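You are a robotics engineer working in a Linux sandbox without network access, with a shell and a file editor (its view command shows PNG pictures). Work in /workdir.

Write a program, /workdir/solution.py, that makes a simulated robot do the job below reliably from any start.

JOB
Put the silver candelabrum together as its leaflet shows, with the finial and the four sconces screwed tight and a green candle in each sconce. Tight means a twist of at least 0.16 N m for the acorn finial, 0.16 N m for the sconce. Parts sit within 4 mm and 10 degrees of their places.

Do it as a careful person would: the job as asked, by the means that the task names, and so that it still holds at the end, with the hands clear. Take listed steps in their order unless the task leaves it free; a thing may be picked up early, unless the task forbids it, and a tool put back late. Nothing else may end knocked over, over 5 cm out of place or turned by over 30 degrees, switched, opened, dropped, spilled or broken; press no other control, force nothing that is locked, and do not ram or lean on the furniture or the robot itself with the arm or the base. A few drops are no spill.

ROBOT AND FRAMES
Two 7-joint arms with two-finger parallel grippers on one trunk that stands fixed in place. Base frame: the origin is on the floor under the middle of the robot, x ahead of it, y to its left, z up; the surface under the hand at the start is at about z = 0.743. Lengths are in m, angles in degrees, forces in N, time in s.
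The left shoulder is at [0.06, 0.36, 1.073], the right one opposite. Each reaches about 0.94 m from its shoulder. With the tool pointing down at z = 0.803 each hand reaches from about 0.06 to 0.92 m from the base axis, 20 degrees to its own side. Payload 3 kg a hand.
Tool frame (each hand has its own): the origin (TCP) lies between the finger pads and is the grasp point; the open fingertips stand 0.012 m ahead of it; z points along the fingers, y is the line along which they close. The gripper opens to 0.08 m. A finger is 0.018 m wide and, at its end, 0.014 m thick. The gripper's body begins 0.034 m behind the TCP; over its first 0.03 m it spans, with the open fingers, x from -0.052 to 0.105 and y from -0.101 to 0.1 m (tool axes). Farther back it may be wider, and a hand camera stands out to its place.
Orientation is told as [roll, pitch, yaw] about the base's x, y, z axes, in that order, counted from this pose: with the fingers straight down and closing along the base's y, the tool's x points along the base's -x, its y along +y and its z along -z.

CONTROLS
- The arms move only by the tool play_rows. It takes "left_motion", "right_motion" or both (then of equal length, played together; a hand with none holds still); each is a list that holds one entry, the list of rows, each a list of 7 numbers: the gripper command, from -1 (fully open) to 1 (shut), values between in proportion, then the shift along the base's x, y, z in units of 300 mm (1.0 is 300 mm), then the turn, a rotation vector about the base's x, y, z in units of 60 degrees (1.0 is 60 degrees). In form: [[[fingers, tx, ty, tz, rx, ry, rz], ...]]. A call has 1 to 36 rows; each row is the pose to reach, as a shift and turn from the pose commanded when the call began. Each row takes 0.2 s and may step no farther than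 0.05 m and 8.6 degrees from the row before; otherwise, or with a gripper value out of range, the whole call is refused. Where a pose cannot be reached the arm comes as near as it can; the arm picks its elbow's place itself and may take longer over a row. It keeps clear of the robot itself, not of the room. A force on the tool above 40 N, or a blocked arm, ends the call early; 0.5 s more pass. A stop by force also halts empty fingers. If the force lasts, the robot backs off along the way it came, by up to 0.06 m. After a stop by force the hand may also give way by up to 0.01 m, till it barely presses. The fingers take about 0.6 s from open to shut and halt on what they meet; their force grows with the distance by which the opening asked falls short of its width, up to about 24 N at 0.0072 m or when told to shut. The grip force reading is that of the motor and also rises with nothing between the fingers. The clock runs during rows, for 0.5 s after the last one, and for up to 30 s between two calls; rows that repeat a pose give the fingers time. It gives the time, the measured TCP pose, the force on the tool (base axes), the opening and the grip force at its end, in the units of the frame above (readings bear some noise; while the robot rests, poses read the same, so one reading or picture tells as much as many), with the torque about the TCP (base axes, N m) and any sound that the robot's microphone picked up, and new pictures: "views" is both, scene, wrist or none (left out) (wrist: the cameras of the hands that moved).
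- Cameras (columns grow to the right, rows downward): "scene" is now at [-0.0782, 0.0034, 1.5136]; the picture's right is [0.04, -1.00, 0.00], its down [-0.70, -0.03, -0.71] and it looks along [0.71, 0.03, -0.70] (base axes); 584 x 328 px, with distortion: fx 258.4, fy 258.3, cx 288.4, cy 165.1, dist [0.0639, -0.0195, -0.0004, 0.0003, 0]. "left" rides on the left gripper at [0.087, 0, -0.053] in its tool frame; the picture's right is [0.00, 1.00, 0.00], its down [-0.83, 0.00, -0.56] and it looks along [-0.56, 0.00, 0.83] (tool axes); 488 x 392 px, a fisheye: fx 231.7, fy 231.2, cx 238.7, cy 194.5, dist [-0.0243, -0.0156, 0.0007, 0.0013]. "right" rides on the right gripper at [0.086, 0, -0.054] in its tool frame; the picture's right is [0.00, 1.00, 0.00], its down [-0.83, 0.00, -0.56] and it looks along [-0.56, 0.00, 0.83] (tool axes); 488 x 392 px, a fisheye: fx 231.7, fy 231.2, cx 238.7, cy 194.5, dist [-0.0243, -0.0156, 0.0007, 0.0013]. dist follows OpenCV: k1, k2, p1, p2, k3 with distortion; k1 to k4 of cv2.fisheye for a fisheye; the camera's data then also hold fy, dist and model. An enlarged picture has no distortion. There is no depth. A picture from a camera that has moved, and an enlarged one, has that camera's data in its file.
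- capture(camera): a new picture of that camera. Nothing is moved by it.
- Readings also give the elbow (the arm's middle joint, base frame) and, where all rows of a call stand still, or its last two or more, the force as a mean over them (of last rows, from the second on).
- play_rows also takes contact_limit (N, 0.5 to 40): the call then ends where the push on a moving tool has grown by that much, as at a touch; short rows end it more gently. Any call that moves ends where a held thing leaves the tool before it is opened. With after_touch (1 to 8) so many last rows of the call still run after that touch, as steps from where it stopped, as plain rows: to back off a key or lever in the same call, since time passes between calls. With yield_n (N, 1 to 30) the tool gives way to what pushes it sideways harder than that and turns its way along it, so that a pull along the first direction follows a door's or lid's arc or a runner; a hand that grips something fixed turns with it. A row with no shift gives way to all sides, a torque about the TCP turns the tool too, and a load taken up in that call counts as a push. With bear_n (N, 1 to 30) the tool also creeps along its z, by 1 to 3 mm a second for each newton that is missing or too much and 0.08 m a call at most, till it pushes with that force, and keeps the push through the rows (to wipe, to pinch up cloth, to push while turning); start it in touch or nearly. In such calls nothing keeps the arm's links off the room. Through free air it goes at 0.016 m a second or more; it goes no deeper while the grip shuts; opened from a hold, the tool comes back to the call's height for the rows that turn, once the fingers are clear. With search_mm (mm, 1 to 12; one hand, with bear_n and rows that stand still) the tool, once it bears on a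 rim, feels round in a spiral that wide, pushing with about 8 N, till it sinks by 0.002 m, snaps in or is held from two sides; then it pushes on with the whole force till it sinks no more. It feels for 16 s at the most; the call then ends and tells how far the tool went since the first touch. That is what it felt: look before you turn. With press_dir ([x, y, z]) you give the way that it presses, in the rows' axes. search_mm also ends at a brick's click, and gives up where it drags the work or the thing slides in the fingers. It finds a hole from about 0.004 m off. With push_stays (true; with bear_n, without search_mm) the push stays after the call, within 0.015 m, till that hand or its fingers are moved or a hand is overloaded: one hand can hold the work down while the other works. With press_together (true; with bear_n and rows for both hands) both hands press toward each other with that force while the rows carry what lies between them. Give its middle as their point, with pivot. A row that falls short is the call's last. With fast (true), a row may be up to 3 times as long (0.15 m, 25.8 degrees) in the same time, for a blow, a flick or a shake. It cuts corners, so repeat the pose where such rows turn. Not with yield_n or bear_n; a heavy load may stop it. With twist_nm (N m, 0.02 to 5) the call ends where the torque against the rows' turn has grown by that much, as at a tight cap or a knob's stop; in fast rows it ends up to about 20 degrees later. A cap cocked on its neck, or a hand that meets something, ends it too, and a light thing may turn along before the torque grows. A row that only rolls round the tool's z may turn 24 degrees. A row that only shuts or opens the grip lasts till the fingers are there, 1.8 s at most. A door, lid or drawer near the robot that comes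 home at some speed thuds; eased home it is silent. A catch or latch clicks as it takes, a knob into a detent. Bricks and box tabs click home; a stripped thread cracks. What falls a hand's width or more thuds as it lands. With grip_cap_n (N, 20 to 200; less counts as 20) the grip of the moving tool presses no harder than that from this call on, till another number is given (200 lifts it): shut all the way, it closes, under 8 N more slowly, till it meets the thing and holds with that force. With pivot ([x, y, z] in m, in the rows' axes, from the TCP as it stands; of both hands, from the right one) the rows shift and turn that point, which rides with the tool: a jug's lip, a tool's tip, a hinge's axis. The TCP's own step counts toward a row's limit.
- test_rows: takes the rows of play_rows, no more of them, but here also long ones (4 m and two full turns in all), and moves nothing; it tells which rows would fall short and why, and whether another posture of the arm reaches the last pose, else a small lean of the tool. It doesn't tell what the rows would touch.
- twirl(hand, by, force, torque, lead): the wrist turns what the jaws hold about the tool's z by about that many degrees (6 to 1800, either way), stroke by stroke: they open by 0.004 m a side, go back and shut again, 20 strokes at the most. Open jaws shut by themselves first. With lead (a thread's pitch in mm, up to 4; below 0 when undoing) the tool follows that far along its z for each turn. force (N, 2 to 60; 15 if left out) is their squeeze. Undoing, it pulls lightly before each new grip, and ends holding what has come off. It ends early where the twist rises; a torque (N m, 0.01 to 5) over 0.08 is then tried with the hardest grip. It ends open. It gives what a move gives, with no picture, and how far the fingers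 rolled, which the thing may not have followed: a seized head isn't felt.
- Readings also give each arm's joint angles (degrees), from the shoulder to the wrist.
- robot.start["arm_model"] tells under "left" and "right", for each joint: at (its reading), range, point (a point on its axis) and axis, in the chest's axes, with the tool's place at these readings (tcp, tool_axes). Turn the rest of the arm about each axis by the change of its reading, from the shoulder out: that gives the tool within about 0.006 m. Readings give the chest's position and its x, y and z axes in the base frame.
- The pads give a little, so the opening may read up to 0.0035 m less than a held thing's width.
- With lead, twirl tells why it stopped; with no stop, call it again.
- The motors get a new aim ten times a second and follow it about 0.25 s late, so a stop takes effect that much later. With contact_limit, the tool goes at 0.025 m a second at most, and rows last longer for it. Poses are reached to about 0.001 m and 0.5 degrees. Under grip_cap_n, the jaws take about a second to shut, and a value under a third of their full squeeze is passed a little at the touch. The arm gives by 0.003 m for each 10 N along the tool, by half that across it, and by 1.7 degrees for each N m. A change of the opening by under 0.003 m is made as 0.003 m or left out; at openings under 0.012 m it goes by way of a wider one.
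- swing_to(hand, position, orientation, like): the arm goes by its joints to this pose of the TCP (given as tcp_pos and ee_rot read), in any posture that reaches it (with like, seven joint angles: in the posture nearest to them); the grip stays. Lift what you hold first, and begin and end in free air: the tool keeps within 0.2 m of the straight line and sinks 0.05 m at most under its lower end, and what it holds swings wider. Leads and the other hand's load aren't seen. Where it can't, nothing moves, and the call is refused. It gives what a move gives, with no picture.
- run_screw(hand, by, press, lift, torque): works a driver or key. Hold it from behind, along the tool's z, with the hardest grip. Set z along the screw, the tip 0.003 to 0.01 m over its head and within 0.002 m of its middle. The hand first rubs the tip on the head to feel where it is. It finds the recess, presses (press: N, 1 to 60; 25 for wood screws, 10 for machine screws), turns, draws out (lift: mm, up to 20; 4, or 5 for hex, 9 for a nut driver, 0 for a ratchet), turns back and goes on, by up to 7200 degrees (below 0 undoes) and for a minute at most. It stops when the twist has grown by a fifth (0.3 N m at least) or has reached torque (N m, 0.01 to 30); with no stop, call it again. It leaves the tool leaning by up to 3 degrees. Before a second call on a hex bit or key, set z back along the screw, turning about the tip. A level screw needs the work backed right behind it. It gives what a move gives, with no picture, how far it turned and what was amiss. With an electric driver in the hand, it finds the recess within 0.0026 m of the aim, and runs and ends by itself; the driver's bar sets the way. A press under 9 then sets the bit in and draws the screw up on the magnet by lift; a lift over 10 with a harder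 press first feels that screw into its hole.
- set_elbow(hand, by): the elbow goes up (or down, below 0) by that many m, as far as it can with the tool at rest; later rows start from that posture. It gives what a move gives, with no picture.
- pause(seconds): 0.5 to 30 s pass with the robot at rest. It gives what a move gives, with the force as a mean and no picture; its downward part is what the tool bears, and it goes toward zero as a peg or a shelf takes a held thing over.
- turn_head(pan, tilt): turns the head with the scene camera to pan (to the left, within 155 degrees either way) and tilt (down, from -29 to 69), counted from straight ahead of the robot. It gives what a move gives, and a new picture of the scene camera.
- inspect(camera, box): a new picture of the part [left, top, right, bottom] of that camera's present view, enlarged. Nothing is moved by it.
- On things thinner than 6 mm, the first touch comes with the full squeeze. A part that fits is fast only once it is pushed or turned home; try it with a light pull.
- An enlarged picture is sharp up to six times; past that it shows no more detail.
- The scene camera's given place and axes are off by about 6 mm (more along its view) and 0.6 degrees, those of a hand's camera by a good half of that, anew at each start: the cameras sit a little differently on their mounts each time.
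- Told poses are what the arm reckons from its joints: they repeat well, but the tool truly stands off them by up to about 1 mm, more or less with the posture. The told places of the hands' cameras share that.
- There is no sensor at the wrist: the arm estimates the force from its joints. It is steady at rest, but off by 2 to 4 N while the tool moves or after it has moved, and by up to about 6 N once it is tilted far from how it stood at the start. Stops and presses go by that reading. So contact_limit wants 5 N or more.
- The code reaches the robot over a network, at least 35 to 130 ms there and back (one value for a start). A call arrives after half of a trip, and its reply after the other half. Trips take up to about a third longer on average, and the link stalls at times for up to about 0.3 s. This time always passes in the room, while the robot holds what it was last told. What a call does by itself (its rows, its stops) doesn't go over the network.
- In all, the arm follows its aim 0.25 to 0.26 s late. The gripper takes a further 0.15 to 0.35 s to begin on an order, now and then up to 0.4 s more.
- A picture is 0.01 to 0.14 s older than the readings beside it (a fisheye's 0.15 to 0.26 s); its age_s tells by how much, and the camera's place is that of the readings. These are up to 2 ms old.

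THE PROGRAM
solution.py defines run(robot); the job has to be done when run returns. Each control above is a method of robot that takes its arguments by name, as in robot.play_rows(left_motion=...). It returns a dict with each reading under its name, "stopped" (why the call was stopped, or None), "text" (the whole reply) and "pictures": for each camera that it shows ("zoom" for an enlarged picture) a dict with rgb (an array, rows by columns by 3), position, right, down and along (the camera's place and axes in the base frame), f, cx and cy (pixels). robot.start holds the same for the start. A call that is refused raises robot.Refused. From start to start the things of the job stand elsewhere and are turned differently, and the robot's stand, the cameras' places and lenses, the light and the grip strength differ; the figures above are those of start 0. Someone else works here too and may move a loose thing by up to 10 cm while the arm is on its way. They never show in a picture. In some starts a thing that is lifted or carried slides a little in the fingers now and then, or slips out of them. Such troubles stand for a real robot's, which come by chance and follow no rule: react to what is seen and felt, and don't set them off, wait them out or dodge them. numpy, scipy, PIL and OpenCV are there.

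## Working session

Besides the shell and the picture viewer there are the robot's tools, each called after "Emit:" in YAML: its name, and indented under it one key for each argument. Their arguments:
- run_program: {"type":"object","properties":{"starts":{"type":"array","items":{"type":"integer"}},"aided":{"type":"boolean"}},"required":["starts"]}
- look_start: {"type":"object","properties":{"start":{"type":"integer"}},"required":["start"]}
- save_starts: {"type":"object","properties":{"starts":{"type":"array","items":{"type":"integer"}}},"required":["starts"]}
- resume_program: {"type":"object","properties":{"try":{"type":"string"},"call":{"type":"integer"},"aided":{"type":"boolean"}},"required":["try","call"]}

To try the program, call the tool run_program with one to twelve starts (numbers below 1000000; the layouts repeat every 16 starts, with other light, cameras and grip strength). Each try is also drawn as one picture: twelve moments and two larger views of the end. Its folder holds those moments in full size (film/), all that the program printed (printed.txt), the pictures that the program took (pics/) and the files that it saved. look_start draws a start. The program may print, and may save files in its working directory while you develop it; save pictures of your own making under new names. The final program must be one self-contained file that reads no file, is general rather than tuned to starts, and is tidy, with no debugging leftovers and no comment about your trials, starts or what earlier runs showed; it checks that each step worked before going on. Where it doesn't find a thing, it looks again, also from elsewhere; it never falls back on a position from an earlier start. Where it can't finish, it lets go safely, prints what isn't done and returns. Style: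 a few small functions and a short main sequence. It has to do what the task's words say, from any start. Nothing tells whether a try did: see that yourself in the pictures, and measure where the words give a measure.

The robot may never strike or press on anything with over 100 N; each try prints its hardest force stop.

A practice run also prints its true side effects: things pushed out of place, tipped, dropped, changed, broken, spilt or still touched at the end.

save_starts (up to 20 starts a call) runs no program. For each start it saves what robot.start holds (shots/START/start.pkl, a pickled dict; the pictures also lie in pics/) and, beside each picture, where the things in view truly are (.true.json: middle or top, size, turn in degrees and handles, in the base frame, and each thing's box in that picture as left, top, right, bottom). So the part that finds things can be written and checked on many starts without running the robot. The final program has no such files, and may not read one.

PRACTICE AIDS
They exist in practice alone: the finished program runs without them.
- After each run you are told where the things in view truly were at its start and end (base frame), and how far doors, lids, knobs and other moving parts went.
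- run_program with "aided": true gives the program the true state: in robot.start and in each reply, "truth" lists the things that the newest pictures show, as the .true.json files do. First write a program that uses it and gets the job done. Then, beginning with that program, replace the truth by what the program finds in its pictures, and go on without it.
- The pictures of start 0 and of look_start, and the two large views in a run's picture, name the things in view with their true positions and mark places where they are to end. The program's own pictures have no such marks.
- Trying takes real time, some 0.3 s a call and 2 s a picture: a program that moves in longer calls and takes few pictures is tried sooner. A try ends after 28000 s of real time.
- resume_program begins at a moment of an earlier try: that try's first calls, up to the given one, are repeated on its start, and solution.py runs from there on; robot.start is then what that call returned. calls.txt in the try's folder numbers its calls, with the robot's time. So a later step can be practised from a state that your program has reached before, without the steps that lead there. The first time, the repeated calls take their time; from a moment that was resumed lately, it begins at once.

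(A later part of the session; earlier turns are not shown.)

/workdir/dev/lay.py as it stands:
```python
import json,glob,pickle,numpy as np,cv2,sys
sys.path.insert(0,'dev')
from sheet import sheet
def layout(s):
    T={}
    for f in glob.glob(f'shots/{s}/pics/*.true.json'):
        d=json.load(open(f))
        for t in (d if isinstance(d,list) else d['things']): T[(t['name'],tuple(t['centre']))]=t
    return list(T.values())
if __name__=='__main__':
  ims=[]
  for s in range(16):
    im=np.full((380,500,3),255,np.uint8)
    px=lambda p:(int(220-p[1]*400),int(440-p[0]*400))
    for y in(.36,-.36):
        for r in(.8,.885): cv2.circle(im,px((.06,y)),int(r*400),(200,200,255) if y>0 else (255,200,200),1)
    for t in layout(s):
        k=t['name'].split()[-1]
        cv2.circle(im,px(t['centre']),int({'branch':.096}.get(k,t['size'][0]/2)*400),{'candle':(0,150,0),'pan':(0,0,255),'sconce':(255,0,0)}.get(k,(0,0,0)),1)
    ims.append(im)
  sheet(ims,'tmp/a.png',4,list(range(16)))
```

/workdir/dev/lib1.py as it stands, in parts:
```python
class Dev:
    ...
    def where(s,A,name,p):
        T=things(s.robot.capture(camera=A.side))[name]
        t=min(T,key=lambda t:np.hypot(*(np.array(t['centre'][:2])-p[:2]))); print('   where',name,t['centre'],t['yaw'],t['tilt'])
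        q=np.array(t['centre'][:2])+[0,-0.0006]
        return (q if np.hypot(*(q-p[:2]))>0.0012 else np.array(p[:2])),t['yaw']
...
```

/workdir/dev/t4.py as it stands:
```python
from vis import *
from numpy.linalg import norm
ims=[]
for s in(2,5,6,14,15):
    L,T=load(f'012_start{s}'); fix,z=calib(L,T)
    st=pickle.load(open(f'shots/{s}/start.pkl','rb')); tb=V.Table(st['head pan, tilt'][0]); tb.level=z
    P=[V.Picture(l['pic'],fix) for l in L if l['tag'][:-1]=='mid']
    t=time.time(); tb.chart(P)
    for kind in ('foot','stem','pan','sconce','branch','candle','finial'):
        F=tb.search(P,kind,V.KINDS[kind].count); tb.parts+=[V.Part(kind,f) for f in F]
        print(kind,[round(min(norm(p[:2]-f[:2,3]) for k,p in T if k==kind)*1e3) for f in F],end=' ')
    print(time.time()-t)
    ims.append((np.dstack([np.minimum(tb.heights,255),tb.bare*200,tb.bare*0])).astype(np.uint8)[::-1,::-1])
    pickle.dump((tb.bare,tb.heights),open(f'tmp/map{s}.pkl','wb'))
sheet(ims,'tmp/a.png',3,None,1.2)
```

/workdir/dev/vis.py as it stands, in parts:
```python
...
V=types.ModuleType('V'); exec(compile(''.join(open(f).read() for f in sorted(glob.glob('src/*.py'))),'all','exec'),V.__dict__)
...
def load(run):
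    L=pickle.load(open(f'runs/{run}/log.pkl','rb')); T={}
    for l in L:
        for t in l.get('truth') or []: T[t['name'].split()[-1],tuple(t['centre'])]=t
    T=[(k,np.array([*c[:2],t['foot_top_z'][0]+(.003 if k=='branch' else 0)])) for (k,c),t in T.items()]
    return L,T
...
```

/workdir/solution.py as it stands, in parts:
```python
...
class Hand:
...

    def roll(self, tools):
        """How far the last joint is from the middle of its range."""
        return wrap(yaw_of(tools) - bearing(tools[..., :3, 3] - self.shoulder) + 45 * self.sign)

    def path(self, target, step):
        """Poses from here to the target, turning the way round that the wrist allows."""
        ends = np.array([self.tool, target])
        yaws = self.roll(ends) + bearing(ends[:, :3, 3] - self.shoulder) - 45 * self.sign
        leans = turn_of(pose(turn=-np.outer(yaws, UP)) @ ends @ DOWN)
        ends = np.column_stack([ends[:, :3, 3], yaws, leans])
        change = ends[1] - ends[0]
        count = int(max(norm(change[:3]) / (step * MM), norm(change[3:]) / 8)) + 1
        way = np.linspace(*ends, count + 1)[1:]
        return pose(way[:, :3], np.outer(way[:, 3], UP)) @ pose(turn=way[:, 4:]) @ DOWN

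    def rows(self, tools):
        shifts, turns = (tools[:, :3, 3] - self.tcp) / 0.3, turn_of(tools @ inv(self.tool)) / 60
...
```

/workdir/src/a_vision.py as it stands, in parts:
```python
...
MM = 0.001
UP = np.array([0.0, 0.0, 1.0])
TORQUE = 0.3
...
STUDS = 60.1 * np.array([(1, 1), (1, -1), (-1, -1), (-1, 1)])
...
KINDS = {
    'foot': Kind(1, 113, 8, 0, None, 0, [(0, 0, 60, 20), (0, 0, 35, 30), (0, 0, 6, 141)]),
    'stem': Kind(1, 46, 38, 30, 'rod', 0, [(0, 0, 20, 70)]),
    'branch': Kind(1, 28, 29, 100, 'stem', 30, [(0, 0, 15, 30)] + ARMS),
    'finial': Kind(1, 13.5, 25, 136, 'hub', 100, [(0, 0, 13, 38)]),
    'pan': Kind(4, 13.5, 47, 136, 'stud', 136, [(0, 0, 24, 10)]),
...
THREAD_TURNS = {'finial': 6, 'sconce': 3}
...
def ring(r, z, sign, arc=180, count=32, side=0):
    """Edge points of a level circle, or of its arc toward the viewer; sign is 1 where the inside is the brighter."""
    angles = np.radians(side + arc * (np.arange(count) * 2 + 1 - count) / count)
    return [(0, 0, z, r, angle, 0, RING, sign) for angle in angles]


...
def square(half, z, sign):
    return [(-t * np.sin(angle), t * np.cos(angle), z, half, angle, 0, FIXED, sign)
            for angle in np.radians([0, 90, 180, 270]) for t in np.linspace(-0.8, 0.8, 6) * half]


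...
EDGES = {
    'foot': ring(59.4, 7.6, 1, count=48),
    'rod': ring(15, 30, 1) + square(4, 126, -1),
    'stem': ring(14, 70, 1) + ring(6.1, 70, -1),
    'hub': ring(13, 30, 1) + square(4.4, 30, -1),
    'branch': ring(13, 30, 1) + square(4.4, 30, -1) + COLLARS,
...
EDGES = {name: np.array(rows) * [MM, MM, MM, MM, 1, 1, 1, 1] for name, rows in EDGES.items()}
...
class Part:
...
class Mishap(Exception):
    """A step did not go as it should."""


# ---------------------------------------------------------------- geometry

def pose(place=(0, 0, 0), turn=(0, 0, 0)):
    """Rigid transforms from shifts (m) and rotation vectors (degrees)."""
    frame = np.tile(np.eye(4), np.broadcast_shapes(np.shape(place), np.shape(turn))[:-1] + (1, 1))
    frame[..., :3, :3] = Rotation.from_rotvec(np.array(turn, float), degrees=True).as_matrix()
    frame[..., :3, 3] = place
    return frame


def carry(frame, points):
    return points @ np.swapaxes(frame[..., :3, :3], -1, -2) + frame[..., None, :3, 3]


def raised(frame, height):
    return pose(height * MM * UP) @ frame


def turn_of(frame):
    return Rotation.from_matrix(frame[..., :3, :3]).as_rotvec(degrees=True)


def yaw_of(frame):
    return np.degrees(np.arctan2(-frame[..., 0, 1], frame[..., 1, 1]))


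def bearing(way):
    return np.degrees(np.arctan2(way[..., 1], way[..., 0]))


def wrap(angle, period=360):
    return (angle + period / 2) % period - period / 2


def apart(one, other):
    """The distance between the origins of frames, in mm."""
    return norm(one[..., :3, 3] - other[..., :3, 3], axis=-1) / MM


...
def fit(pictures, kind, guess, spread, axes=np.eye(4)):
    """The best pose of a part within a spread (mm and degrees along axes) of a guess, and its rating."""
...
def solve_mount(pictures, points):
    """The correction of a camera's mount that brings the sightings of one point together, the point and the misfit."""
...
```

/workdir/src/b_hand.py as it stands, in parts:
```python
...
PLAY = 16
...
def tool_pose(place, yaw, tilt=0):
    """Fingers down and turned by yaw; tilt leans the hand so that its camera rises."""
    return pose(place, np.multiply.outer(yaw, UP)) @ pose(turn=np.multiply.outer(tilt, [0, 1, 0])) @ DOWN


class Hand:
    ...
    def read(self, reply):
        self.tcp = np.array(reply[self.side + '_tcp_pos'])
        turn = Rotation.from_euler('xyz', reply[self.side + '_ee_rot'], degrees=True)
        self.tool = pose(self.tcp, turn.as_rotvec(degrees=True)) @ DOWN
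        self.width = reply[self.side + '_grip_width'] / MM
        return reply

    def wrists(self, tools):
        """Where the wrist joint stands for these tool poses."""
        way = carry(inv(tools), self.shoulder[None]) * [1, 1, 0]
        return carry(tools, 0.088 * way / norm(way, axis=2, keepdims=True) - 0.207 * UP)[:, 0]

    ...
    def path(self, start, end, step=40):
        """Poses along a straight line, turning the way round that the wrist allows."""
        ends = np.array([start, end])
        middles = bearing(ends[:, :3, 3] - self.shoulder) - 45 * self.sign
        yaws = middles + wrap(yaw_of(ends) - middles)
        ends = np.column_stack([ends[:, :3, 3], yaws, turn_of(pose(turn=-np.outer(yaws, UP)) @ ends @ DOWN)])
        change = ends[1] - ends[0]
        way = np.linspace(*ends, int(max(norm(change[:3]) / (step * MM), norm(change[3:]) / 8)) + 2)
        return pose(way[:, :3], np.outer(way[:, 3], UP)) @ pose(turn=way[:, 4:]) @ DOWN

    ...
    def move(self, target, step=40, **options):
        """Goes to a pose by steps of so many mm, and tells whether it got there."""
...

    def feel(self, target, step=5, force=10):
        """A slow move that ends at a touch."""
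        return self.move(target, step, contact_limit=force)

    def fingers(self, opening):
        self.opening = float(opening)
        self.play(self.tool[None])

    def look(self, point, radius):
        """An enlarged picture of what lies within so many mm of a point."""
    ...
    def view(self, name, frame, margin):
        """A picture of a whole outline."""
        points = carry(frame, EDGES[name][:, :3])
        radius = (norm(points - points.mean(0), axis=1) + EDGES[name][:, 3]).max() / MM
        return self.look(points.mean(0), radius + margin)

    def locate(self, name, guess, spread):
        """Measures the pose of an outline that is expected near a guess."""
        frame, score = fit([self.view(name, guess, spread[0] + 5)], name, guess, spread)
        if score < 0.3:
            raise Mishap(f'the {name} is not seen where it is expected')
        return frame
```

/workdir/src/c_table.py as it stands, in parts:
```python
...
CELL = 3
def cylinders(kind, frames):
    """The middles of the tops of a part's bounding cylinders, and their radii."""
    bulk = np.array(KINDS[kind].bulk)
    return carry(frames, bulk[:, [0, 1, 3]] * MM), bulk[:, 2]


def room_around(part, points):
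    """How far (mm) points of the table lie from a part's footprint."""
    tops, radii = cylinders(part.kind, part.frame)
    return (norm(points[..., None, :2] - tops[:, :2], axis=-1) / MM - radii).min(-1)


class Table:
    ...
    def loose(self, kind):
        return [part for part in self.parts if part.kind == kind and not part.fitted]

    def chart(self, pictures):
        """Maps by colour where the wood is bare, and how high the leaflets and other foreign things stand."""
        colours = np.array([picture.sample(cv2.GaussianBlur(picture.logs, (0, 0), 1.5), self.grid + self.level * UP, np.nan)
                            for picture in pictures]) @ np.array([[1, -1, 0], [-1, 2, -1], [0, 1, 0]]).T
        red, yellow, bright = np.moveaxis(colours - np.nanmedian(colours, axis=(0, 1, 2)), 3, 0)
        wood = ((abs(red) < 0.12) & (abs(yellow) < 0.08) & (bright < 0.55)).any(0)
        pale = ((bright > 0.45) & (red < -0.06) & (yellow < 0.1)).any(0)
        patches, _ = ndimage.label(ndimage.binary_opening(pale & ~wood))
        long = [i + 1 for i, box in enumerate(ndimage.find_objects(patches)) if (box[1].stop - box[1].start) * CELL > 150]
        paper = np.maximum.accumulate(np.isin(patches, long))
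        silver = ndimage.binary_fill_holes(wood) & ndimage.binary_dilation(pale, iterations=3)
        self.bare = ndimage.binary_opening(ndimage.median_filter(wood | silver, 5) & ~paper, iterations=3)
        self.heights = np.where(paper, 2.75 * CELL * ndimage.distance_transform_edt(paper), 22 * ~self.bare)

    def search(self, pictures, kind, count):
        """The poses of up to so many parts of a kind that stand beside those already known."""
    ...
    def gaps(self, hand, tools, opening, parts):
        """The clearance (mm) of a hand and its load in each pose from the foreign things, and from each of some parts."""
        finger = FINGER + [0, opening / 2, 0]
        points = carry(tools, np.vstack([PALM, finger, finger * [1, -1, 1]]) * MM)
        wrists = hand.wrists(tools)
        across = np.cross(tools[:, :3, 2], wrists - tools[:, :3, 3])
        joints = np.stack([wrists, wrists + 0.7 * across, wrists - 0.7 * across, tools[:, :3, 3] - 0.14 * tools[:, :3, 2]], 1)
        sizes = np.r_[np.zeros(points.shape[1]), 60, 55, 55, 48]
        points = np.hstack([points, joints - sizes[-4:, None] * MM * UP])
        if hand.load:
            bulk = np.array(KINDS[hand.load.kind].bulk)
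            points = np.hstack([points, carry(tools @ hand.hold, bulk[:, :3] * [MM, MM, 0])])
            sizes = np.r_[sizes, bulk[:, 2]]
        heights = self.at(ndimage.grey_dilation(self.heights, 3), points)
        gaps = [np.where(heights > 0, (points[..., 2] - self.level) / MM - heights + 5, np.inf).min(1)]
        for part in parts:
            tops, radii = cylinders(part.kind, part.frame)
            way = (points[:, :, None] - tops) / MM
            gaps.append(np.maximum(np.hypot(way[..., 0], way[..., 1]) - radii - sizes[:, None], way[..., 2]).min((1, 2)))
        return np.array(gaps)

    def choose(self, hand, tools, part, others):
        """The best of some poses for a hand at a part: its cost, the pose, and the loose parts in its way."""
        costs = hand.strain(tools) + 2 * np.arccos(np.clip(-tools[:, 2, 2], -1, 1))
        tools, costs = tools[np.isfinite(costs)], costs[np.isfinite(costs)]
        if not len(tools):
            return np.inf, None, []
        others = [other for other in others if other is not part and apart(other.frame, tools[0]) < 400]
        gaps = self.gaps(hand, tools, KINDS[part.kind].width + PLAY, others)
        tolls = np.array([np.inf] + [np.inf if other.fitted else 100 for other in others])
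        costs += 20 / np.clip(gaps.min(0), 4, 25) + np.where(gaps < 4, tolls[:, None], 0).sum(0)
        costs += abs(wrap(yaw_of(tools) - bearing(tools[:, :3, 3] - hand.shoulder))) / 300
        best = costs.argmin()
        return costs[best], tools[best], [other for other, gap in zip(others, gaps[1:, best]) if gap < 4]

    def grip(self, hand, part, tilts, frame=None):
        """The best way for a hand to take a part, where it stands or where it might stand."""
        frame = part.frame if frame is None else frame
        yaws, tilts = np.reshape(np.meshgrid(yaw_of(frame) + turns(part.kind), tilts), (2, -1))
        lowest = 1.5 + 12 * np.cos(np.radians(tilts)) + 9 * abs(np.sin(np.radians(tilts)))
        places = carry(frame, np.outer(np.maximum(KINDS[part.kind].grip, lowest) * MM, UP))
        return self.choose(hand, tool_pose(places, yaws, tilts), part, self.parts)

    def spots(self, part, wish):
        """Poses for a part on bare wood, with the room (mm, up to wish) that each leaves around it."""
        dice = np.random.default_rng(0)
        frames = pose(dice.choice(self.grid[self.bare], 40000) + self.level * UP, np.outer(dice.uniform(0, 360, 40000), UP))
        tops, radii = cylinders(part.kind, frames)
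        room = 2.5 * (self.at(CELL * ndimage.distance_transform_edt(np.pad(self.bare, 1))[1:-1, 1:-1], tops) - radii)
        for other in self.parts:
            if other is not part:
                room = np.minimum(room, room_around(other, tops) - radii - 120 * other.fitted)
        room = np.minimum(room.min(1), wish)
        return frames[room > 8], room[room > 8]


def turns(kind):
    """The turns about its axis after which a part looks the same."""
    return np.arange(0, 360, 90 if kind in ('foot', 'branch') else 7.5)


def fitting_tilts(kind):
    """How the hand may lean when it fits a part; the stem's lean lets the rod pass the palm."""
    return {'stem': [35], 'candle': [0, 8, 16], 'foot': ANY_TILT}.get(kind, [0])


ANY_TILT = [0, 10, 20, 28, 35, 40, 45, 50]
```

View /workdir/tmp/a.png

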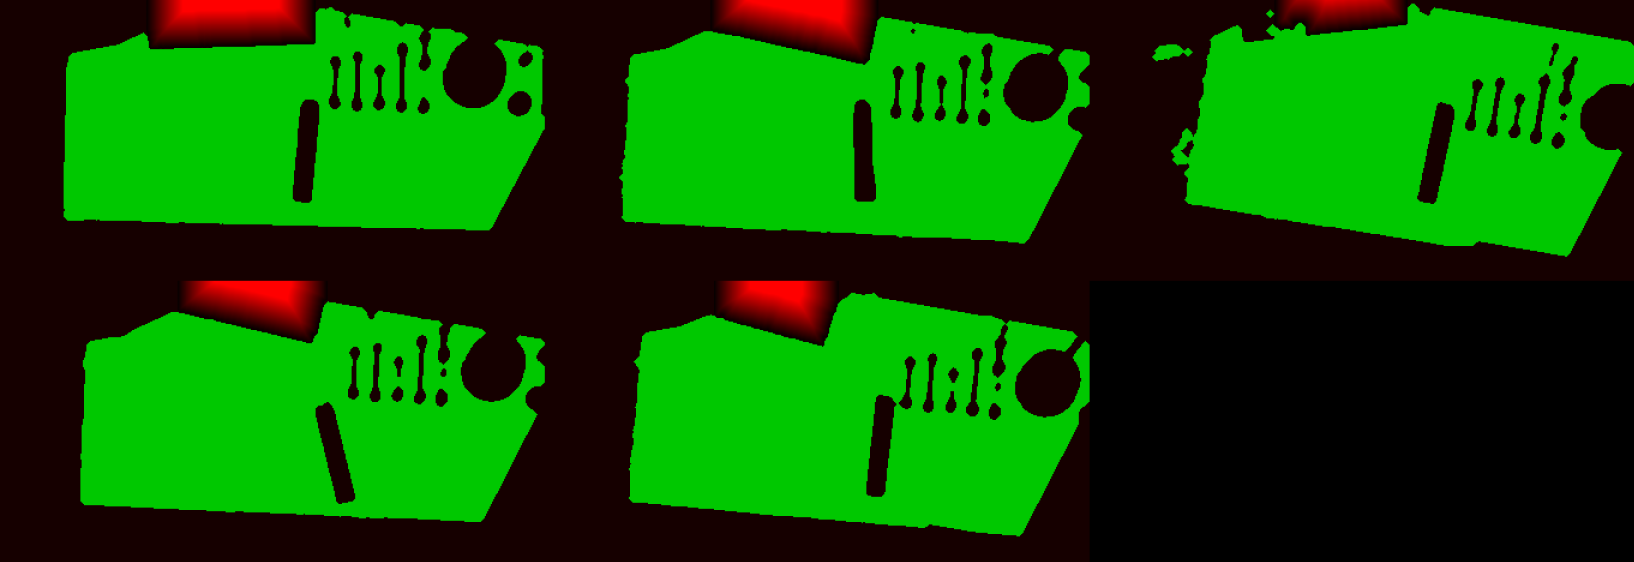

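```bash
cd /workdir && grep -h "twirl" runs/009_start1/printed.txt | cut -c1-600 | head -3; python3 - <<'E'
s=open('src/b_hand.py').read()
s=s.replace('''    def feel(self, target, step=5, force=10):
        """A slow move that ends at a touch."""
        return self.move(target, step, contact_limit=force)
''','''    def lower(self, target, step=5):
        """Lines up over a pose and sinks to it slowly, stopping at a touch."""
        self.move(raised(target, (self.tcp[2] - target[2, 3]) / MM))
        return self.move(target, step, contact_limit=9)
''')
open('src/b_hand.py','w').write(s)
s=open('src/c_table.py').read()
s=s.replace("2.75 * CELL * ndimage.distance_transform_edt(paper)","2.75 * CELL * paper.cumsum(0)")
s=s.replace('''        joints = np.stack([wrists, wrists + 0.7 * across, wrists - 0.7 * across, tools[:, :3, 3] - 0.14 * tools[:, :3, 2]], 1)
''','''        forearms = wrists + 0.12 * (hand.shoulder + 0.1 * UP - wrists)
        joints = np.stack([wrists, wrists + 0.85 * across, forearms, tools[:, :3, 3] - 0.14 * tools[:, :3, 2]], 1)
''')
s=s.replace("    def spots(self, part, wish):","""    def delivery(self, hand, frame):
        \"\"\"The best way for a hand to set its load down at a frame.\"\"\"
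        tools = frame @ pose(turn=np.outer(turns(hand.load.kind), UP)) @ inv(hand.hold)
        return self.choose(hand, tools, hand.load, [part for part in self.parts if not part.fitted])

    def spots(self, part, wish):""")
open('src/c_table.py','w').write(s)
s=open('src/a_vision.py').read()
s=s.replace('''    """A step did not go as it should."""
''','''    """A step did not go as it should."""


def require(condition, complaint):
    if not condition:
        raise Mishap(complaint)
''')
open('src/a_vision.py','w').write(s)
E
cat > src/d_job.py <<'E'


# ---------------------------------------------------------------- the job

HOVER = 85
STATIONS = [(-0.5, -10), (-0.22, 0), (0.0, 8), (0.2, 22)]
SIGHTINGS = [(-125, 0, 0, 270), (-110, 0, 40, 170), (-60, 0, 0, 170), (-45, 35, 35, 170),
             (40, 0, 0, 270), (60, 0, 40, 170), (115, 0, 0, 170), (130, 35, 35, 170)]


class Job:
    def __init__(self, robot):
        self.robot = robot
        self.hands = self.left, self.right = Hand(robot, 'left'), Hand(robot, 'right')
        self.table = Table(robot.start['head pan, tilt'][0])
        self.foot = None
        self.surveys = 0

    def travel(self, hand, target):
        """Takes a hand up, across at a safe height, and down to a pose."""
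        others = [part for part in self.table.parts if part is not hand.load]
        for level in self.table.level + np.arange(40 if hand.load else 170, 420, 15) * MM:
            ends = [raised(end, max(level - end[2, 3], 0) / MM) for end in (hand.tool, target)]
            if self.table.gaps(hand, hand.path(*ends, 20), hand.opening, others).min() > 18:
                break
        for end in ends:
            if not np.allclose(end, hand.tool, atol=MM):
                hand.move(end, 25 if hand.load else 40)
                self.check_load(hand)
        if ends[1][2, 3] > target[2, 3] + MM:
            hand.lower(target)
        require(apart(hand.tool, target) < 10, f'the {hand.side} hand did not arrive')

    def check_load(self, hand):
        if hand.load:
            require(abs(hand.width - KINDS[hand.load.kind].width) < 4, f'the {hand.load.kind} is not held')

    def give_way(self, hand):
        """Takes the other hand out of this one's way."""
        other = self.left if hand is self.right else self.right
        if apart(other.tool, other.rest) > 10:
            self.travel(other, other.rest)

    def calibrate(self, hand, part):
        """Finds how a hand's camera sits on its mount by looking at one part from all round; gives the table's level."""
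        middle = carry(part.frame, EDGES[part.kind][:, :3]).mean(0)
        height = middle[2] - part.frame[2, 3]
        pictures, points = [], []
        for yaw, tilt, slant, above in SIGHTINGS:
            tool = tool_pose([0, 0, self.table.level + above * MM], bearing(middle - hand.shoulder) - 45 * hand.sign + yaw, tilt)
            self.travel(hand, hand.aimed(tool, middle, slant - tilt))
            pictures.append(hand.view(part.kind, part.frame, 25))
            part.frame, score = fit(pictures[-1:], part.kind, part.frame, [22, 22, 22, 0, 0, 0])
            require(score > 0.4, f'the {part.kind} is not seen where it is expected')
            points.append(part.frame[:3, 3] + height * UP)
        fix, middle, misfit = solve_mount(pictures, np.array(points))
        require(misfit < 1.2, f'the views of the {hand.side} camera disagree')
        hand.fix, hand.calibrated = fix, True
        part.frame = pose(middle - height * UP)
        return middle[2] - height

    def overview(self):
        """Pictures of the whole table, each time from somewhat different places."""
        self.give_way(self.right)
        self.right.opening = 80.0
        shift = [0, -1, 1][self.surveys % 3]
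        self.surveys += 1
        pictures = []
        for side, yaw in STATIONS:
            tool = self.table.axes @ tool_pose([0.6 - 0.3 * max(side, 0) - 0.02 * shift, side - 0.04 * abs(shift), 1.1], yaw + 12 * shift)
            self.travel(self.right, tool)
            pictures.append(self.right.look(carry(tool, 0.36 * UP[None])[0], 300))
        return pictures

    def survey(self):
        """Finds all the parts that are not yet fitted, and follows the foot if it has been moved."""
        table, pictures = self.table, self.overview()
        table.parts = [part for part in table.parts if part.fitted]
        if not self.right.calibrated:
            pans = [frame for picture in pictures[1:3] for frame in table.search([picture], 'pan', 3)]
            require(pans, 'no pan is seen')
            table.level = self.calibrate(self.right, Part('pan', min(pans, key=self.right.stretch)))
            for picture in pictures:
                picture.camera = picture.told @ self.right.fix
        table.chart(pictures)
        if self.foot:
            self.follow(fit(pictures, 'foot', self.foot.frame, [110, 110, 0, 0, 0, 0])[0])
        for kind in ('foot', 'stem', 'pan', 'sconce', 'branch', 'candle', 'finial'):
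            missing = KINDS[kind].count - sum(part.kind == kind for part in table.parts)
            if missing:
                table.parts += [Part(kind, frame) for frame in table.search(pictures, kind, missing)]

    def follow(self, frame):
        """Notes that the foot, and all that is on it, now stands at a frame."""
        change = frame @ inv(self.foot.frame)
        for part in self.table.parts:
            if part.fitted:
                part.frame = change @ part.frame

    def approach(self, part, hands, tilts, clearing):
        """Brings the best of some hands over a part, moving others out of its way; gives the hand and its grip."""
        for _ in range(8):
            (cost, tool, blockers), hand = min(((self.table.grip(hand, part, tilts), hand) for hand in hands),
                                               key=lambda way: way[0][0] + 2 * (way[1] is self.left))
            require(cost < (np.inf if clearing else 100), f'there is no way to grip the {part.kind}')
            if blockers:
                self.set_aside(self.pick(blockers[0], self.hands, ANY_TILT, False), hand.wrists(tool[None])[0])
                continue
            self.give_way(hand)
            if not hand.calibrated:
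                rings = [other for other in self.table.parts if other.kind in ('stem', 'pan', 'sconce') and not other.fitted]
                self.calibrate(hand, min(rings, key=lambda ring: hand.stretch(ring.frame)))
                continue
            hand.opening = float(KINDS[part.kind].width + PLAY)
            self.travel(hand, raised(tool, HOVER))
            before = part.frame
            part.frame = hand.locate('collar' if part.kind == 'foot' else part.kind, before, [12, 12, 0, 0, 0, 45 * is_square(part.kind)])
            if apart(before, part.frame) < 5 and norm(turn_of(inv(before) @ part.frame)) < 5:
                return hand, part.frame @ inv(before) @ tool
        raise Mishap(f'the {part.kind} does not stay in its place')

    def pick(self, part, hands, tilts, clearing=True):
        hand, tool = self.approach(part, hands, tilts, clearing)
        require(hand.lower(raised(tool, 6)) and hand.lower(tool, 2), f'the hand met something over the {part.kind}')
        hand.fingers(0)
        if abs(hand.width - KINDS[part.kind].width) > 3:
            hand.fingers(KINDS[part.kind].width + PLAY)
            raise Mishap(f'the fingers missed the {part.kind}')
        hand.load, hand.hold = part, inv(hand.tool) @ part.frame
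        hand.hold[1, 3] = 0
        hand.move(raised(hand.tool, 25), 8)
        self.check_load(hand)
        return hand

    def release(self, hand, frame):
        hand.fingers(KINDS[hand.load.kind].width + PLAY)
        hand.load.frame, hand.load = frame, None

    def find_spot(self, hand, shun):
        """Where to set the load down: in the open, away from a point, and handy for the right hand."""
        part = hand.load
        for_work = part.kind == 'foot' and hand is self.right
        frames, room = self.table.spots(part, 220 if for_work else 60)
        places = frames[:, :3, 3]
        reach = norm((places - self.right.shoulder)[:, :2], axis=1)
        merit = room - 1500 * np.maximum(abs(reach - 0.58) - (0.05 if for_work else 0.17), 0) - 0.05 * apart(frames, hand.tool)
        if shun is not None:
            merit -= 200 * (norm((places - shun)[:, :2], axis=1) < 0.22)
        for frame in frames[np.argsort(-merit)[:400]]:
            cost, tool, _ = self.table.delivery(hand, frame)
            if cost < 6 and self.table.grip(self.right, part, fitting_tilts(part.kind), frame)[0] < 6:
                return tool @ hand.hold
        raise Mishap(f'there is no room to set the {part.kind} down')

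    def set_aside(self, hand, shun=None):
        frame = self.find_spot(hand, shun)
        self.travel(hand, raised(frame, 30) @ inv(hand.hold))
        hand.measure_hold()
        hand.lower(raised(frame, -1) @ inv(hand.hold), 2)
        self.release(hand, frame)
        hand.move(raised(hand.tool, HOVER), 20)

    def fetch(self, kind):
        """Takes the handiest loose part of a kind in the right hand, ready for fitting."""
        require(self.table.loose(kind), f'no {kind} is found')
        tilts = fitting_tilts(kind)
        part = min(self.table.loose(kind), key=lambda part: min(self.table.grip(hand, part, ANY_TILT)[0] for hand in self.hands))
        if self.table.grip(self.right, part, tilts)[0] > 8:
            self.set_aside(self.pick(part, self.hands, ANY_TILT))
        return self.pick(part, [self.right], tilts)

    def place_foot(self):
        """Carries the foot to where the right hand has room to work on it."""
        hand = self.fetch('foot')
        foot = hand.load
        self.set_aside(hand)
        foot.frame = hand.locate('foot', foot.frame, [12, 12, 0, 0, 0, 0])
        self.foot, foot.fitted = foot, True

    def find_seat(self, hand, stud):
        """Measures from straight above where the load belongs."""
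        kind = KINDS[hand.load.kind]
        mark = self.foot.frame @ pose(np.array([*stud, kind.mark_level]) * MM)
        _, tool, _ = self.table.delivery(hand, raised(mark, kind.level - kind.mark_level))
        require(tool is not None, 'the foot is out of reach')
        seat = tool @ hand.hold
        top = max(cylinders(part.kind, part.frame)[0][:, 2].max() for part in self.table.parts if part.fitted)
        self.travel(hand, hand.aimed(raised(tool, (top - seat[2, 3]) / MM + 22), mark[:3, 3]))
        change = hand.locate(kind.mark, mark, [15, 15, 0, 0, 0, 45 * (kind.mark == 'rod')]) @ inv(mark)
        if not any(stud):
            self.follow(change @ self.foot.frame)
        return change @ seat

    def insert(self, hand, seat):
        """Lowers the load on to its seat, feeling round for the hole if it stops short."""
        hand.measure_hold()
        tool = seat @ inv(hand.hold)
        entry = {'stem': 111, 'branch': 41, 'candle': 22}.get(hand.load.kind, 11)
        if hand.lower(raised(tool, entry + 5)):
            hand.lower(raised(tool, -1.5), 2)
        self.check_load(hand)
        if hand.tcp[2] > tool[2, 3] + 2.5 * MM:
            hand.play(np.array([hand.tool] * 3), bear_n=6, search_mm=4, press_dir=[0, 0, -1])
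            hand.lower(raised(hand.tool, (tool[2, 3] - hand.tcp[2]) / MM - 1.5), 2)
        require(hand.tcp[2] < tool[2, 3] + 2.5 * MM, f'the {hand.load.kind} does not go on')

    def tighten(self, hand, kind):
        """Screws the load down until it resists with the wanted torque."""
        rolled, stopped = 0, None
        while not stopped and rolled < 360 * (THREAD_TURNS[kind] + 3):
            reply = hand.read(self.robot.twirl(hand=hand.side, by=1800, force=15, torque=TORQUE, lead=1))
            rolled, stopped = rolled + abs(reply['fingers rolled']), reply['stopped']
        return 'torque asked' in (stopped or '') and rolled > 360 * (THREAD_TURNS[kind] - 1.5)

    def mount(self, kind, stud):
        hand = self.fetch(kind)
        part, seat = hand.load, self.find_seat(hand, stud)
        self.insert(hand, seat)
        tight = kind not in THREAD_TURNS or self.tighten(hand, kind)
        self.release(hand, raised(seat, -THREAD_TURNS.get(kind, 0)))
        hand.move(raised(hand.tool, HOVER), 20)
        require(tight, f'the {kind} did not tighten')
        require(apart(hand.locate(kind, part.frame, [4, 4, 8, 0, 0, 0]), part.frame) < 3.5, f'the {kind} is not in its seat')
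        part.fitted = True

    def attempt(self, step, *details):
        """Tries a step until it works, looking the table over before each new try."""
        for tries in range(5):
            try:
                if tries or not self.right.calibrated:
                    self.empty_hands()
                    self.survey()
                step(*details)
                return True
            except (Mishap, self.robot.Refused) as mishap:
                print('Setback:', mishap)
        return False

    def empty_hands(self):
        for hand in self.hands:
            if hand.load and hand.width > 4:
                self.set_aside(hand)
            hand.load = None

    def withdraw(self):
        self.empty_hands()
        for hand in self.hands:
            self.give_way(hand)


def run(robot):
    job = Job(robot)
    steps = [(kind, (0, 0)) for kind in ('stem', 'branch', 'finial')]
    steps += [(kind, stud) for kind in ('pan', 'sconce', 'candle') for stud in STUDS]
    if job.attempt(job.place_foot):
        while steps and job.attempt(job.mount, *steps[0]):
            steps.pop(0)
    job.attempt(job.withdraw)
    print('Not fitted: ' + ', '.join(kind for kind, _ in steps) if steps else 'The candelabrum is complete.')
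E
cat >> src/b_hand.py <<'E'

    def measure_hold(self):
        """Looks whether the load has slid or tipped between the fingers."""
        name = {'branch': 'hub', 'foot': 'collar'}.get(self.load.kind, self.load.kind)
        guess = self.tool @ self.hold
        pictures = [self.view(name, guess, 12)]
        _, unmoved = fit(pictures, name, guess, [1, 1, 1, 0, 1, 0], self.tool)
        frame, score = fit(pictures, name, guess, [8, 1, 10, 0, 12, 0], self.tool)
        if score > max(unmoved + 0.1, 0.35):
            self.hold = inv(self.tool) @ frame

    def aimed(self, tool, point, slant=0):
        """A tool pose shifted sideways, so that the camera looks down on a point at a slant."""
        camera = (tool @ self.mount @ self.fix)[:3, 3]
        back = np.cross(UP, tool[:3, 1]) * np.tan(np.radians(slant)) * (camera[2] - point[2])
        return pose((point + back - camera) * [1, 1, 0]) @ tool

    def stretch(self, frame):
        """How far a place is from the middle of the arm's reach."""
        return abs(norm((frame[:3, 3] - self.shoulder)[:2]) - 0.55)
E
python3 - <<'E'
s=open('/workdir/src/c_table.py').read()
s=s.replace('''def turns(kind):''','''def is_square(kind):
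    return kind in ('foot', 'branch')


def turns(kind):''').replace("90 if kind in ('foot', 'branch') else","90 if is_square(kind) else")
open('/workdir/src/c_table.py','w').write(s)
s=open('/workdir/src/a_vision.py').read()
s=s.replace("    'rod':","    'collar': ring(15, 30, 1) + square(4, 30, -1),\n    'rod':")
open('/workdir/src/a_vision.py','w').write(s)
E
cat > dev/fake.py <<'E'
from vis import *
from lay import layout
from numpy.linalg import norm,inv
import os
class Rob:
    class Refused(Exception): pass
def play(s,tools,**o):
    s.tool=tools[-1].copy(); s.tcp=s.tool[:3,3]; s.width=s.opening or s.expect
    r=norm(s.wrists(tools)-s.shoulder,axis=1)
    if r.max()>.72 or r.min()<.23: print(f'[{s.side} reach {r.min():.3f} {r.max():.3f} {s.tcp.round(2)}]',end=' ')
V.Hand.play=play; V.Hand.expect=0; V.Hand.locate=lambda s,n,g,sp,*a:g; V.Hand.measure_hold=lambda s:None; V.Hand.look=lambda *a:None
V.Job.tighten=lambda *a:True
ap=V.Job.approach
def approach(s,part,*a):
    h,t=ap(s,part,*a); h.expect=V.KINDS[part.kind].width
    g=s.table.gaps(h,t[None],h.opening,[p for p in s.table.parts if p is not part]).min()
    print(f"{h.side[0].upper()}:{part.kind}(y{V.wrap(V.yaw_of(t)-V.bearing(t[:3,3]-h.shoulder)):.0f} t{np.degrees(np.arccos(min(1,-t[2,2]))):.0f} g{g:.0f})",end=' ')
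    return h,t
V.Job.approach=approach
fs=V.Job.find_spot
def find_spot(s,*a):
    f=fs(s,*a); print('->',f[:2,3].round(2),end=' '); return f
V.Job.find_spot=find_spot
for n in eval(sys.argv[1]):
    r=Rob(); r.start=pickle.load(open(f'shots/{n}/start.pkl','rb'))
    def survey(s):
        s.overview()
        if s.table.parts: return
        s.left.calibrated=s.right.calibrated=True; tb=s.table; tb.bare,tb.heights=pickle.load(open(f'tmp/map{n}.pkl','rb'))
        for t in layout(n):
            k=t['name'].split()[-1]; tb.parts.append(V.Part(k,pose([*t['centre'][:2],.74+.005*(k=='candle')],[0,0,t['yaw']])))
    V.Job.survey=survey; t=time.time(); print('\n==',n); V.run(r); print(round(time.time()-t))
E
python3 dev/t4.py >/dev/null; python3 dev/fake.py "[2,5,6,14,15]"
```

```text
twirl right t 373.9 cmd [0.6295 0.0795 0.908 ] pos [0.6295, 0.0795, 0.908] [-0.1, -0.6, -76.2] F [-1.9, 1.7, 1.2] M [-0.18, -0.24, 0.18] w 0.047 0.1 None ['fingers rolled: 1020.0', 'strokes: 7']
twirl right t 400.6 cmd [0.6295 0.0793 0.908 ] pos [0.6295, 0.0793, 0.908] [0.0, 0.5, 92.1] F [0.5, 0.4, 0.2] M [0.13, -0.02, 0.05] w 0.0468 0.0 the twist at the wrist rose to the torque asked for ['fingers rolled: 53.0', 'strokes: 2', 'stopped: the twist at the wrist rose to the torque asked for']

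== 2
[right reach 0.685 0.724 [0.75 0.1  0.95]] R:foot(y162 t20 g67) -> [ 0.68 -0.47] R:stem(y176 t35 g36) [right reach 0.658 0.726 [ 0.72 -0.48  0.95]] L:branch(y-6 t0 g101) -> [0.62 0.17] R:branch(y48 t0 g37) L:finial(y-2 t0 g44) -> [0.58 0.18] R:finial(y-25 t0 g24) R:pan(y48 t0 g22) R:pan(y-79 t0 g14) [right reach 0.642 0.721 [ 0.85 -0.49  0.94]] R:pan(y56 t0 g17) R:pan(y179 t20 g27) -> [0.63 0.12] R:pan(y17 t0 g28) R:sconce(y-59 t0 g25) R:sconce(y-1 t0 g37) [right reach 0.712 0.724 [ 0.85 -0.49  0.97]] R:sconce(y-98 t0 g16) Setback: there is no way to grip the sconce
Setback: there is no way to grip the sconce
Setback: there is no way to grip the sconce
Setback: there is no way to grip the sconce
Setback: there is no way to grip the sconce
Not fitted: sconce, candle, candle, candle, candle
2

== 5
[right reach 0.700 0.754 [0.78 0.11 0.94]] R:foot(y144 t28 g78) -> [ 0.69 -0.45] R:stem(y178 t35 g50) [right reach 0.662 0.726 [ 0.73 -0.46  0.95]] L:branch(y15 t0 g37) -> [0.62 0.14] R:branch(y71 t0 g44) L:finial(y-0 t0 g61) -> [0.59 0.17] R:finial(y1 t0 g31) R:pan(y-23 t0 g27) R:pan(y57 t0 g22) R:pan(y-58 t0 g18) L:pan(y146 t50 g19) -> [0.71 0.  ] R:pan(y18 t0 g25) R:sconce(y2 t0 g46) R:sconce(y-93 t0 g19) R:sconce(y107 t45 g18) -> [ 0.75 -0.08] [right reach 0.631 0.749 [ 0.75 -0.08  0.91]] R:sconce(y-87 t0 g26) R:candle(y-2 t0 g17) -> [ 0.56 -0.02] R:candle(y-1 t0 g17) -> [0.69 0.05] R:candle(y-0 t0 g56) -> [0.6  0.05] R:sconce(y159 t35 g14) -> [ 0.76 -0.1 ] [right reach 0.707 0.852 [ 0.82 -0.11  0.81]] [right reach 0.634 0.836 [ 0.76 -0.1   0.81]] R:sconce(y16 t0 g25) R:candle(y-2 t0 g56) R:candle(y-14 t0 g28) [right reach 0.727 0.727 [ 0.84 -0.39  1.1 ]] R:candle(y-2 t0 g28) [right reach 0.694 0.741 [ 0.83 -0.54  1.1 ]] R:candle(y-1 t0 g281) The candelabrum is complete.
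4

== 6
R:foot(y-17 t0 g78) -> [ 0.11 -0.83] R:stem(y180 t35 g31) R:branch(y-29 t0 g82) R:finial(y-3 t0 g31) R:pan(y3 t0 g48) R:pan(y-39 t0 g18) R:pan(y6 t0 g11) R:pan(y76 t0 g22) R:sconce(y-1 t0 g30) R:sconce(y0 t10 g32) -> [ 0.44 -0.52] R:sconce(y0 t0 g25) R:sconce(y-93 t0 g20) R:sconce(y-84 t0 g8) R:candle(y-2 t0 g21) R:candle(y-2 t0 g21) R:candle(y-3 t0 g21) R:candle(y-3 t0 g56) The candelabrum is complete.
4

== 14
R:foot(y42 t0 g75) -> [ 0.63 -0.57] R:stem(y180 t35 g48) L:branch(y-170 t20 g67) -> [0.64 0.11] R:branch(y25 t0 g60) L:finial(y1 t0 g116) -> [0.61 0.15] R:finial(y3 t0 g31) R:pan(y1 t0 g31) R:pan(y73 t0 g14) R:pan(y179 t20 g30) -> [ 0.74 -0.05] R:pan(y33 t0 g36) R:pan(y-171 t28 g13) -> [ 0.76 -0.08] R:pan(y45 t0 g22) R:sconce(y38 t0 g24) R:sconce(y-5 t0 g18) R:sconce(y-72 t0 g17) R:sconce(y-9 t0 g25) R:candle(y-2 t0 g21) R:candle(y-2 t0 g21) R:candle(y-1 t0 g21) R:candle(y-0 t0 g56) [right reach 0.489 0.725 [ 0.77 -0.68  1.1 ]] The candelabrum is complete.
4

== 15
[right reach 0.677 0.741 [0.49 0.3  1.1 ]] L:foot(y3 t0 g72) Setback: there is no room to set the foot down
Setback: there is no room to set the foot down
Setback: there is no room to set the foot down
Setback: there is no room to set the foot down
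Setback: there is no room to set the foot down
Setback: there is no room to set the foot down
Setback: there is no room to set the foot down
Setback: there is no room to set the foot down
Setback: there is no room to set the foot down
Setback: there is no room to set the foot down
Not fitted: stem, branch, finial, pan, pan, pan, pan, sconce, sconce, sconce, sconce, candle, candle, candle, candle
1
```

```bash
cd /workdir && cat > dev/ed.py <<'E'
import re
def sub(f,a,b):
    f='/workdir/src/'+f; s=open(f).read(); assert s.count(a)==1,(s.count(a),a); open(f,'w').write(s.replace(a,b))
def method(f,name,new):
    """replace a def (method or function) by new text"""
    f='/workdir/src/'+f; s=open(f).read()
    m=re.search(r'^( *)def '+name+r'\(.*\n(?:(?:\1 .*)?\n)*',s,re.M); assert m,name
    body=m.group(0); tail=body[len(body.rstrip('\n')):]
    open(f,'w').write(s[:m.start()]+(new.strip('\n')+tail if new else '')+s[m.end():])
E
python3 - <<'E'
import sys; sys.path.insert(0,'dev')
from ed import *
method('b_hand.py','strain','''
    def roll(self, tools):
        """How far these tool poses are turned from the middle of the last joint's range."""
        return wrap(yaw_of(tools) - bearing(tools[..., :3, 3] - self.shoulder) + 45 * self.sign)

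    def strain(self, tools):
        """How awkward these tool poses are for the arm; infinite where they are out of reach."""
        way = self.wrists(tools) - self.shoulder
        reach = norm(way, axis=1)
        ahead, lean, up = (pose(turn=-np.outer(bearing(way), UP)) @ tools)[:, :3, 2].T
        forearm = np.arcsin(-way[:, 2] / reach) + np.arccos(np.minimum((reach ** 2 + 0.0476) / (0.7856 * reach), 1))
        bend = np.degrees(np.arctan2(-up, ahead) - forearm) - 12
        roll = abs(self.roll(tools)) + 40 * abs(lean)
        strain = 3 * abs(lean) + np.maximum(roll - 135, 0) / 30 + np.maximum(-bend, 0) / 15 + 60 * np.maximum(reach - 0.7, 0)
        return np.where((reach > 0.25) & (reach < 0.716) & (roll < 152) & (bend > -27) & (abs(lean) < 0.42), strain, np.inf)
''')
sub('b_hand.py','''        middles = bearing(ends[:, :3, 3] - self.shoulder) - 45 * self.sign
        yaws = middles + wrap(yaw_of(ends) - middles)
''','''        yaws = self.roll(ends) + bearing(ends[:, :3, 3] - self.shoulder) - 45 * self.sign
''')
method('b_hand.py','aimed','''
    def aimed(self, tools, point, slant=0):
        """Tool poses shifted sideways, so that the camera looks down on a point at a slant."""
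        way = point - (tools @ self.mount @ self.fix)[..., :3, 3]
        back = np.cross(tools[..., :3, 1], UP) * np.tan(np.radians(slant)) * way[..., 2:]
        return pose((way + back) * [1, 1, 0]) @ tools
''')
sub('c_table.py',"costs = hand.strain(tools) + 2","costs = np.maximum(hand.strain(tools), hand.strain(raised(tools, HOVER))) + 2")
sub('c_table.py',"        return self.choose(hand, tool_pose(places, yaws, tilts), part, self.parts)","""        tools = tool_pose(places, yaws, tilts)
        tools[tilts > 40, :2, 3] -= 5 * MM * tools[tilts > 40, :2, 2]
        return self.choose(hand, tools, part)""")
method('c_table.py','delivery','')
sub('c_table.py',"tools, part, others):","tools, part):")
sub('c_table.py',"for other in others if other is not part and","for other in self.parts if other is not part and")
method('c_table.py','is_square','')
method('c_table.py','turns','''
def turns(kind):
    """The turns about its axis at which a part can be gripped or set on."""
    return np.arange(0, 360, {'foot': 45, 'branch': 90}.get(kind, 7.5))
''')
sub('c_table.py',"'foot': ANY_TILT}","'foot': [0, 10, 20, 28]}")
sub('d_job.py',"45 * is_square(part.kind)","45 * (part.kind in ('foot', 'branch'))")
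method('d_job.py','find_spot','''
    def find_spot(self, hand, shun, for_work):
        """Where to set the load down: in the open, away from a point, and handy for the right hand."""
        part = hand.load
        frames, room = self.table.spots(part, 150 if for_work else 60)
        places, tools = frames[:, :3, 3], frames @ inv(hand.hold)
        reach = norm((places - self.right.shoulder)[:, :2], axis=1)
        merit = room - 1500 * np.maximum(abs(reach - 0.55) - (0.02 if for_work else 0.2), 0) - 0.05 * apart(frames, hand.tool)
        merit -= 30 * hand.strain(tools) + 0.3 * abs(hand.roll(tools) - hand.roll(hand.tool))
        if shun is not None:
            merit -= 200 * (norm((places - shun)[:, :2], axis=1) < 0.22)
        for i in np.argsort(-merit)[:400]:
            if max(self.table.choose(hand, tools[i:i + 1], part)[0], self.table.grip(self.right, part, fitting_tilts(part.kind), frames[i])[0]) < 6:
                return frames[i]
        raise Mishap(f'there is no room to set the {part.kind} down')
''')
sub('d_job.py',"""shun=None):
        frame = self.find_spot(hand, shun)""","""shun=None, for_work=False):
        frame = self.find_spot(hand, shun, for_work)""")
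sub('d_job.py',"""        self.set_aside(hand)
        foot.frame""","""        self.set_aside(hand, for_work=True)
        foot.frame""")
sub('d_job.py','''        _, tool, _ = self.table.delivery(hand, raised(mark, kind.level - kind.mark_level))
        require(tool is not None, 'the foot is out of reach')
        seat = tool @ hand.hold
        top = max(cylinders(part.kind, part.frame)[0][:, 2].max() for part in self.table.parts if part.fitted)
        self.travel(hand, hand.aimed(raised(tool, (top - seat[2, 3]) / MM + 22), mark[:3, 3]))
''','''        seats = mark @ pose((kind.level - kind.mark_level) * MM * UP, np.outer(turns(hand.load.kind), UP))
        top = max(cylinders(part.kind, part.frame)[0][:, 2].max() for part in self.table.parts if part.fitted)
        tools = seats @ inv(hand.hold)
        views = hand.aimed(raised(tools, (top - seats[0, 2, 3]) / MM + 22), mark[:3, 3])
        costs = hand.strain(tools) + hand.strain(views) + abs(hand.roll(tools) + 45) / 200
        require(costs.min() < np.inf, 'the foot is out of reach')
        seat = seats[costs.argmin()]
        self.travel(hand, views[costs.argmin()])
''')
sub('d_job.py',"(0.2, 22)]","(0.17, 24)]")
sub('c_table.py',"room = np.minimum(room, room_around(other, tops) - radii - 120 * other.fitted)","room = np.minimum(room, (room_around(other, tops) - radii - 120 * other.fitted) * (0.7 if part.kind == 'foot' else 1))")
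E
python3 dev/fake.py "[2,5,6,14,15]"
```

```text
== 2
R:foot(y162 t20 g67) -> [ 0.65 -0.46] R:stem(y176 t35 g36) L:branch(y-6 t0 g101) -> [0.65 0.14] R:branch(y16 t0 g33) L:finial(y-2 t0 g44) -> [0.58 0.18] R:finial(y-9 t0 g22) R:pan(y48 t0 g22) R:pan(y-79 t0 g14) R:pan(y56 t0 g17) R:pan(y179 t20 g27) -> [0.59 0.14] R:pan(y-46 t0 g25) R:sconce(y-59 t0 g25) R:sconce(y-1 t0 g37) R:sconce(y-98 t0 g16) R:candle(y1 t0 g17) -> [0.59 0.02] R:candle(y3 t0 g17) -> [0.66 0.06] R:candle(y-3 t0 g17) -> [0.6  0.12] R:sconce(y158 t50 g13) -> [ 0.58 -0.11] R:sconce(y4 t0 g33) R:candle(y-2 t0 g56) R:candle(y24 t0 g28) R:candle(y-41 t0 g28) R:candle(y-3 t0 g233) The candelabrum is complete.
3

== 5
[right reach 0.681 0.734 [0.74 0.12 0.96]] R:foot(y-171 t28 g62) -> [ 0.66 -0.46] R:stem(y178 t35 g50) L:branch(y15 t0 g37) -> [0.62 0.13] R:branch(y71 t0 g39) L:finial(y-0 t0 g61) -> [0.56 0.17] R:finial(y-15 t0 g31) R:pan(y-23 t0 g27) R:pan(y57 t0 g22) R:pan(y-58 t0 g18) L:pan(y168 t28 g6) -> [ 0.69 -0.  ] R:pan(y32 t0 g23) R:sconce(y2 t0 g46) R:sconce(y-93 t0 g19) L:sconce(y172 t50 g6) -> [ 0.74 -0.09] R:sconce(y-85 t0 g19) R:candle(y-2 t0 g17) -> [0.67 0.05] R:candle(y-1 t0 g17) -> [0.58 0.  ] R:candle(y-0 t0 g56) -> [0.59 0.09] R:sconce(y159 t35 g14) -> [ 0.74 -0.08] R:sconce(y-0 t0 g26) R:candle(y2 t0 g25) R:candle(y-23 t0 g26) R:candle(y-2 t0 g56) R:candle(y-4 t0 g233) The candelabrum is complete.
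3

== 6
R:foot(y-17 t0 g78) -> [ 0.1  -0.85] R:stem(y14 t35 g19) R:branch(y-29 t0 g82) R:finial(y-3 t0 g31) R:pan(y3 t0 g48) R:pan(y-39 t0 g18) R:pan(y6 t0 g11) R:pan(y76 t0 g22) R:sconce(y-1 t0 g30) R:sconce(y-93 t0 g20) R:sconce(y0 t20 g26) -> [ 0.41 -0.44] R:sconce(y-1 t0 g46) R:sconce(y-84 t0 g8) R:candle(y-2 t0 g21) R:candle(y-2 t0 g21) R:candle(y-3 t0 g21) R:candle(y-3 t0 g56) The candelabrum is complete.
3

== 14
R:foot(y-3 t0 g57) -> [ 0.61 -0.58] R:stem(y180 t35 g48) L:branch(y-170 t20 g67) -> [0.63 0.13] R:branch(y26 t0 g46) L:finial(y1 t0 g116) -> [0.61 0.11] R:finial(y3 t0 g31) R:pan(y1 t0 g31) R:pan(y73 t0 g14) R:pan(y179 t20 g30) -> [ 0.76 -0.08] R:pan(y36 t0 g22) R:pan(y-171 t28 g13) -> [0.72 0.  ] R:pan(y1 t0 g73) R:sconce(y38 t0 g24) R:sconce(y-5 t0 g18) R:sconce(y-72 t0 g17) R:sconce(y-9 t0 g25) R:candle(y-2 t0 g21) R:candle(y-2 t0 g21) R:candle(y-1 t0 g21) R:candle(y-0 t0 g56) The candelabrum is complete.
3

== 15
[right reach 0.677 0.727 [0.5  0.28 1.1 ]] [right reach 0.708 0.764 [0.74 0.19 0.95]] R:foot(y176 t28 g62) -> [ 0.69 -0.42] R:stem(y179 t35 g36) L:branch(y23 t0 g131) -> [0.6  0.18] R:branch(y-30 t0 g43) R:finial(y-179 t20 g21) -> [0.54 0.2 ] R:finial(y-7 t0 g31) R:pan(y-66 t0 g31) R:pan(y83 t0 g22) R:pan(y-170 t10 g7) -> [0.69 0.05] R:pan(y40 t0 g22) R:sconce(y-83 t0 g17) -> [ 0.56 -0.12] L:pan(y176 t45 g20) -> [0.58 0.11] R:pan(y-1 t0 g31) R:sconce(y-73 t0 g14) R:sconce(y-93 t0 g20) R:sconce(y-3 t0 g13) R:candle(y3 t0 g21) -> [0.63 0.11] R:sconce(y154 t28 g6) -> [0.7  0.01] R:sconce(y-29 t0 g29) R:candle(y3 t0 g139) R:candle(y2 t0 g21) R:candle(y1 t0 g21) R:candle(y-1 t0 g56) The candelabrum is complete.
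4
```

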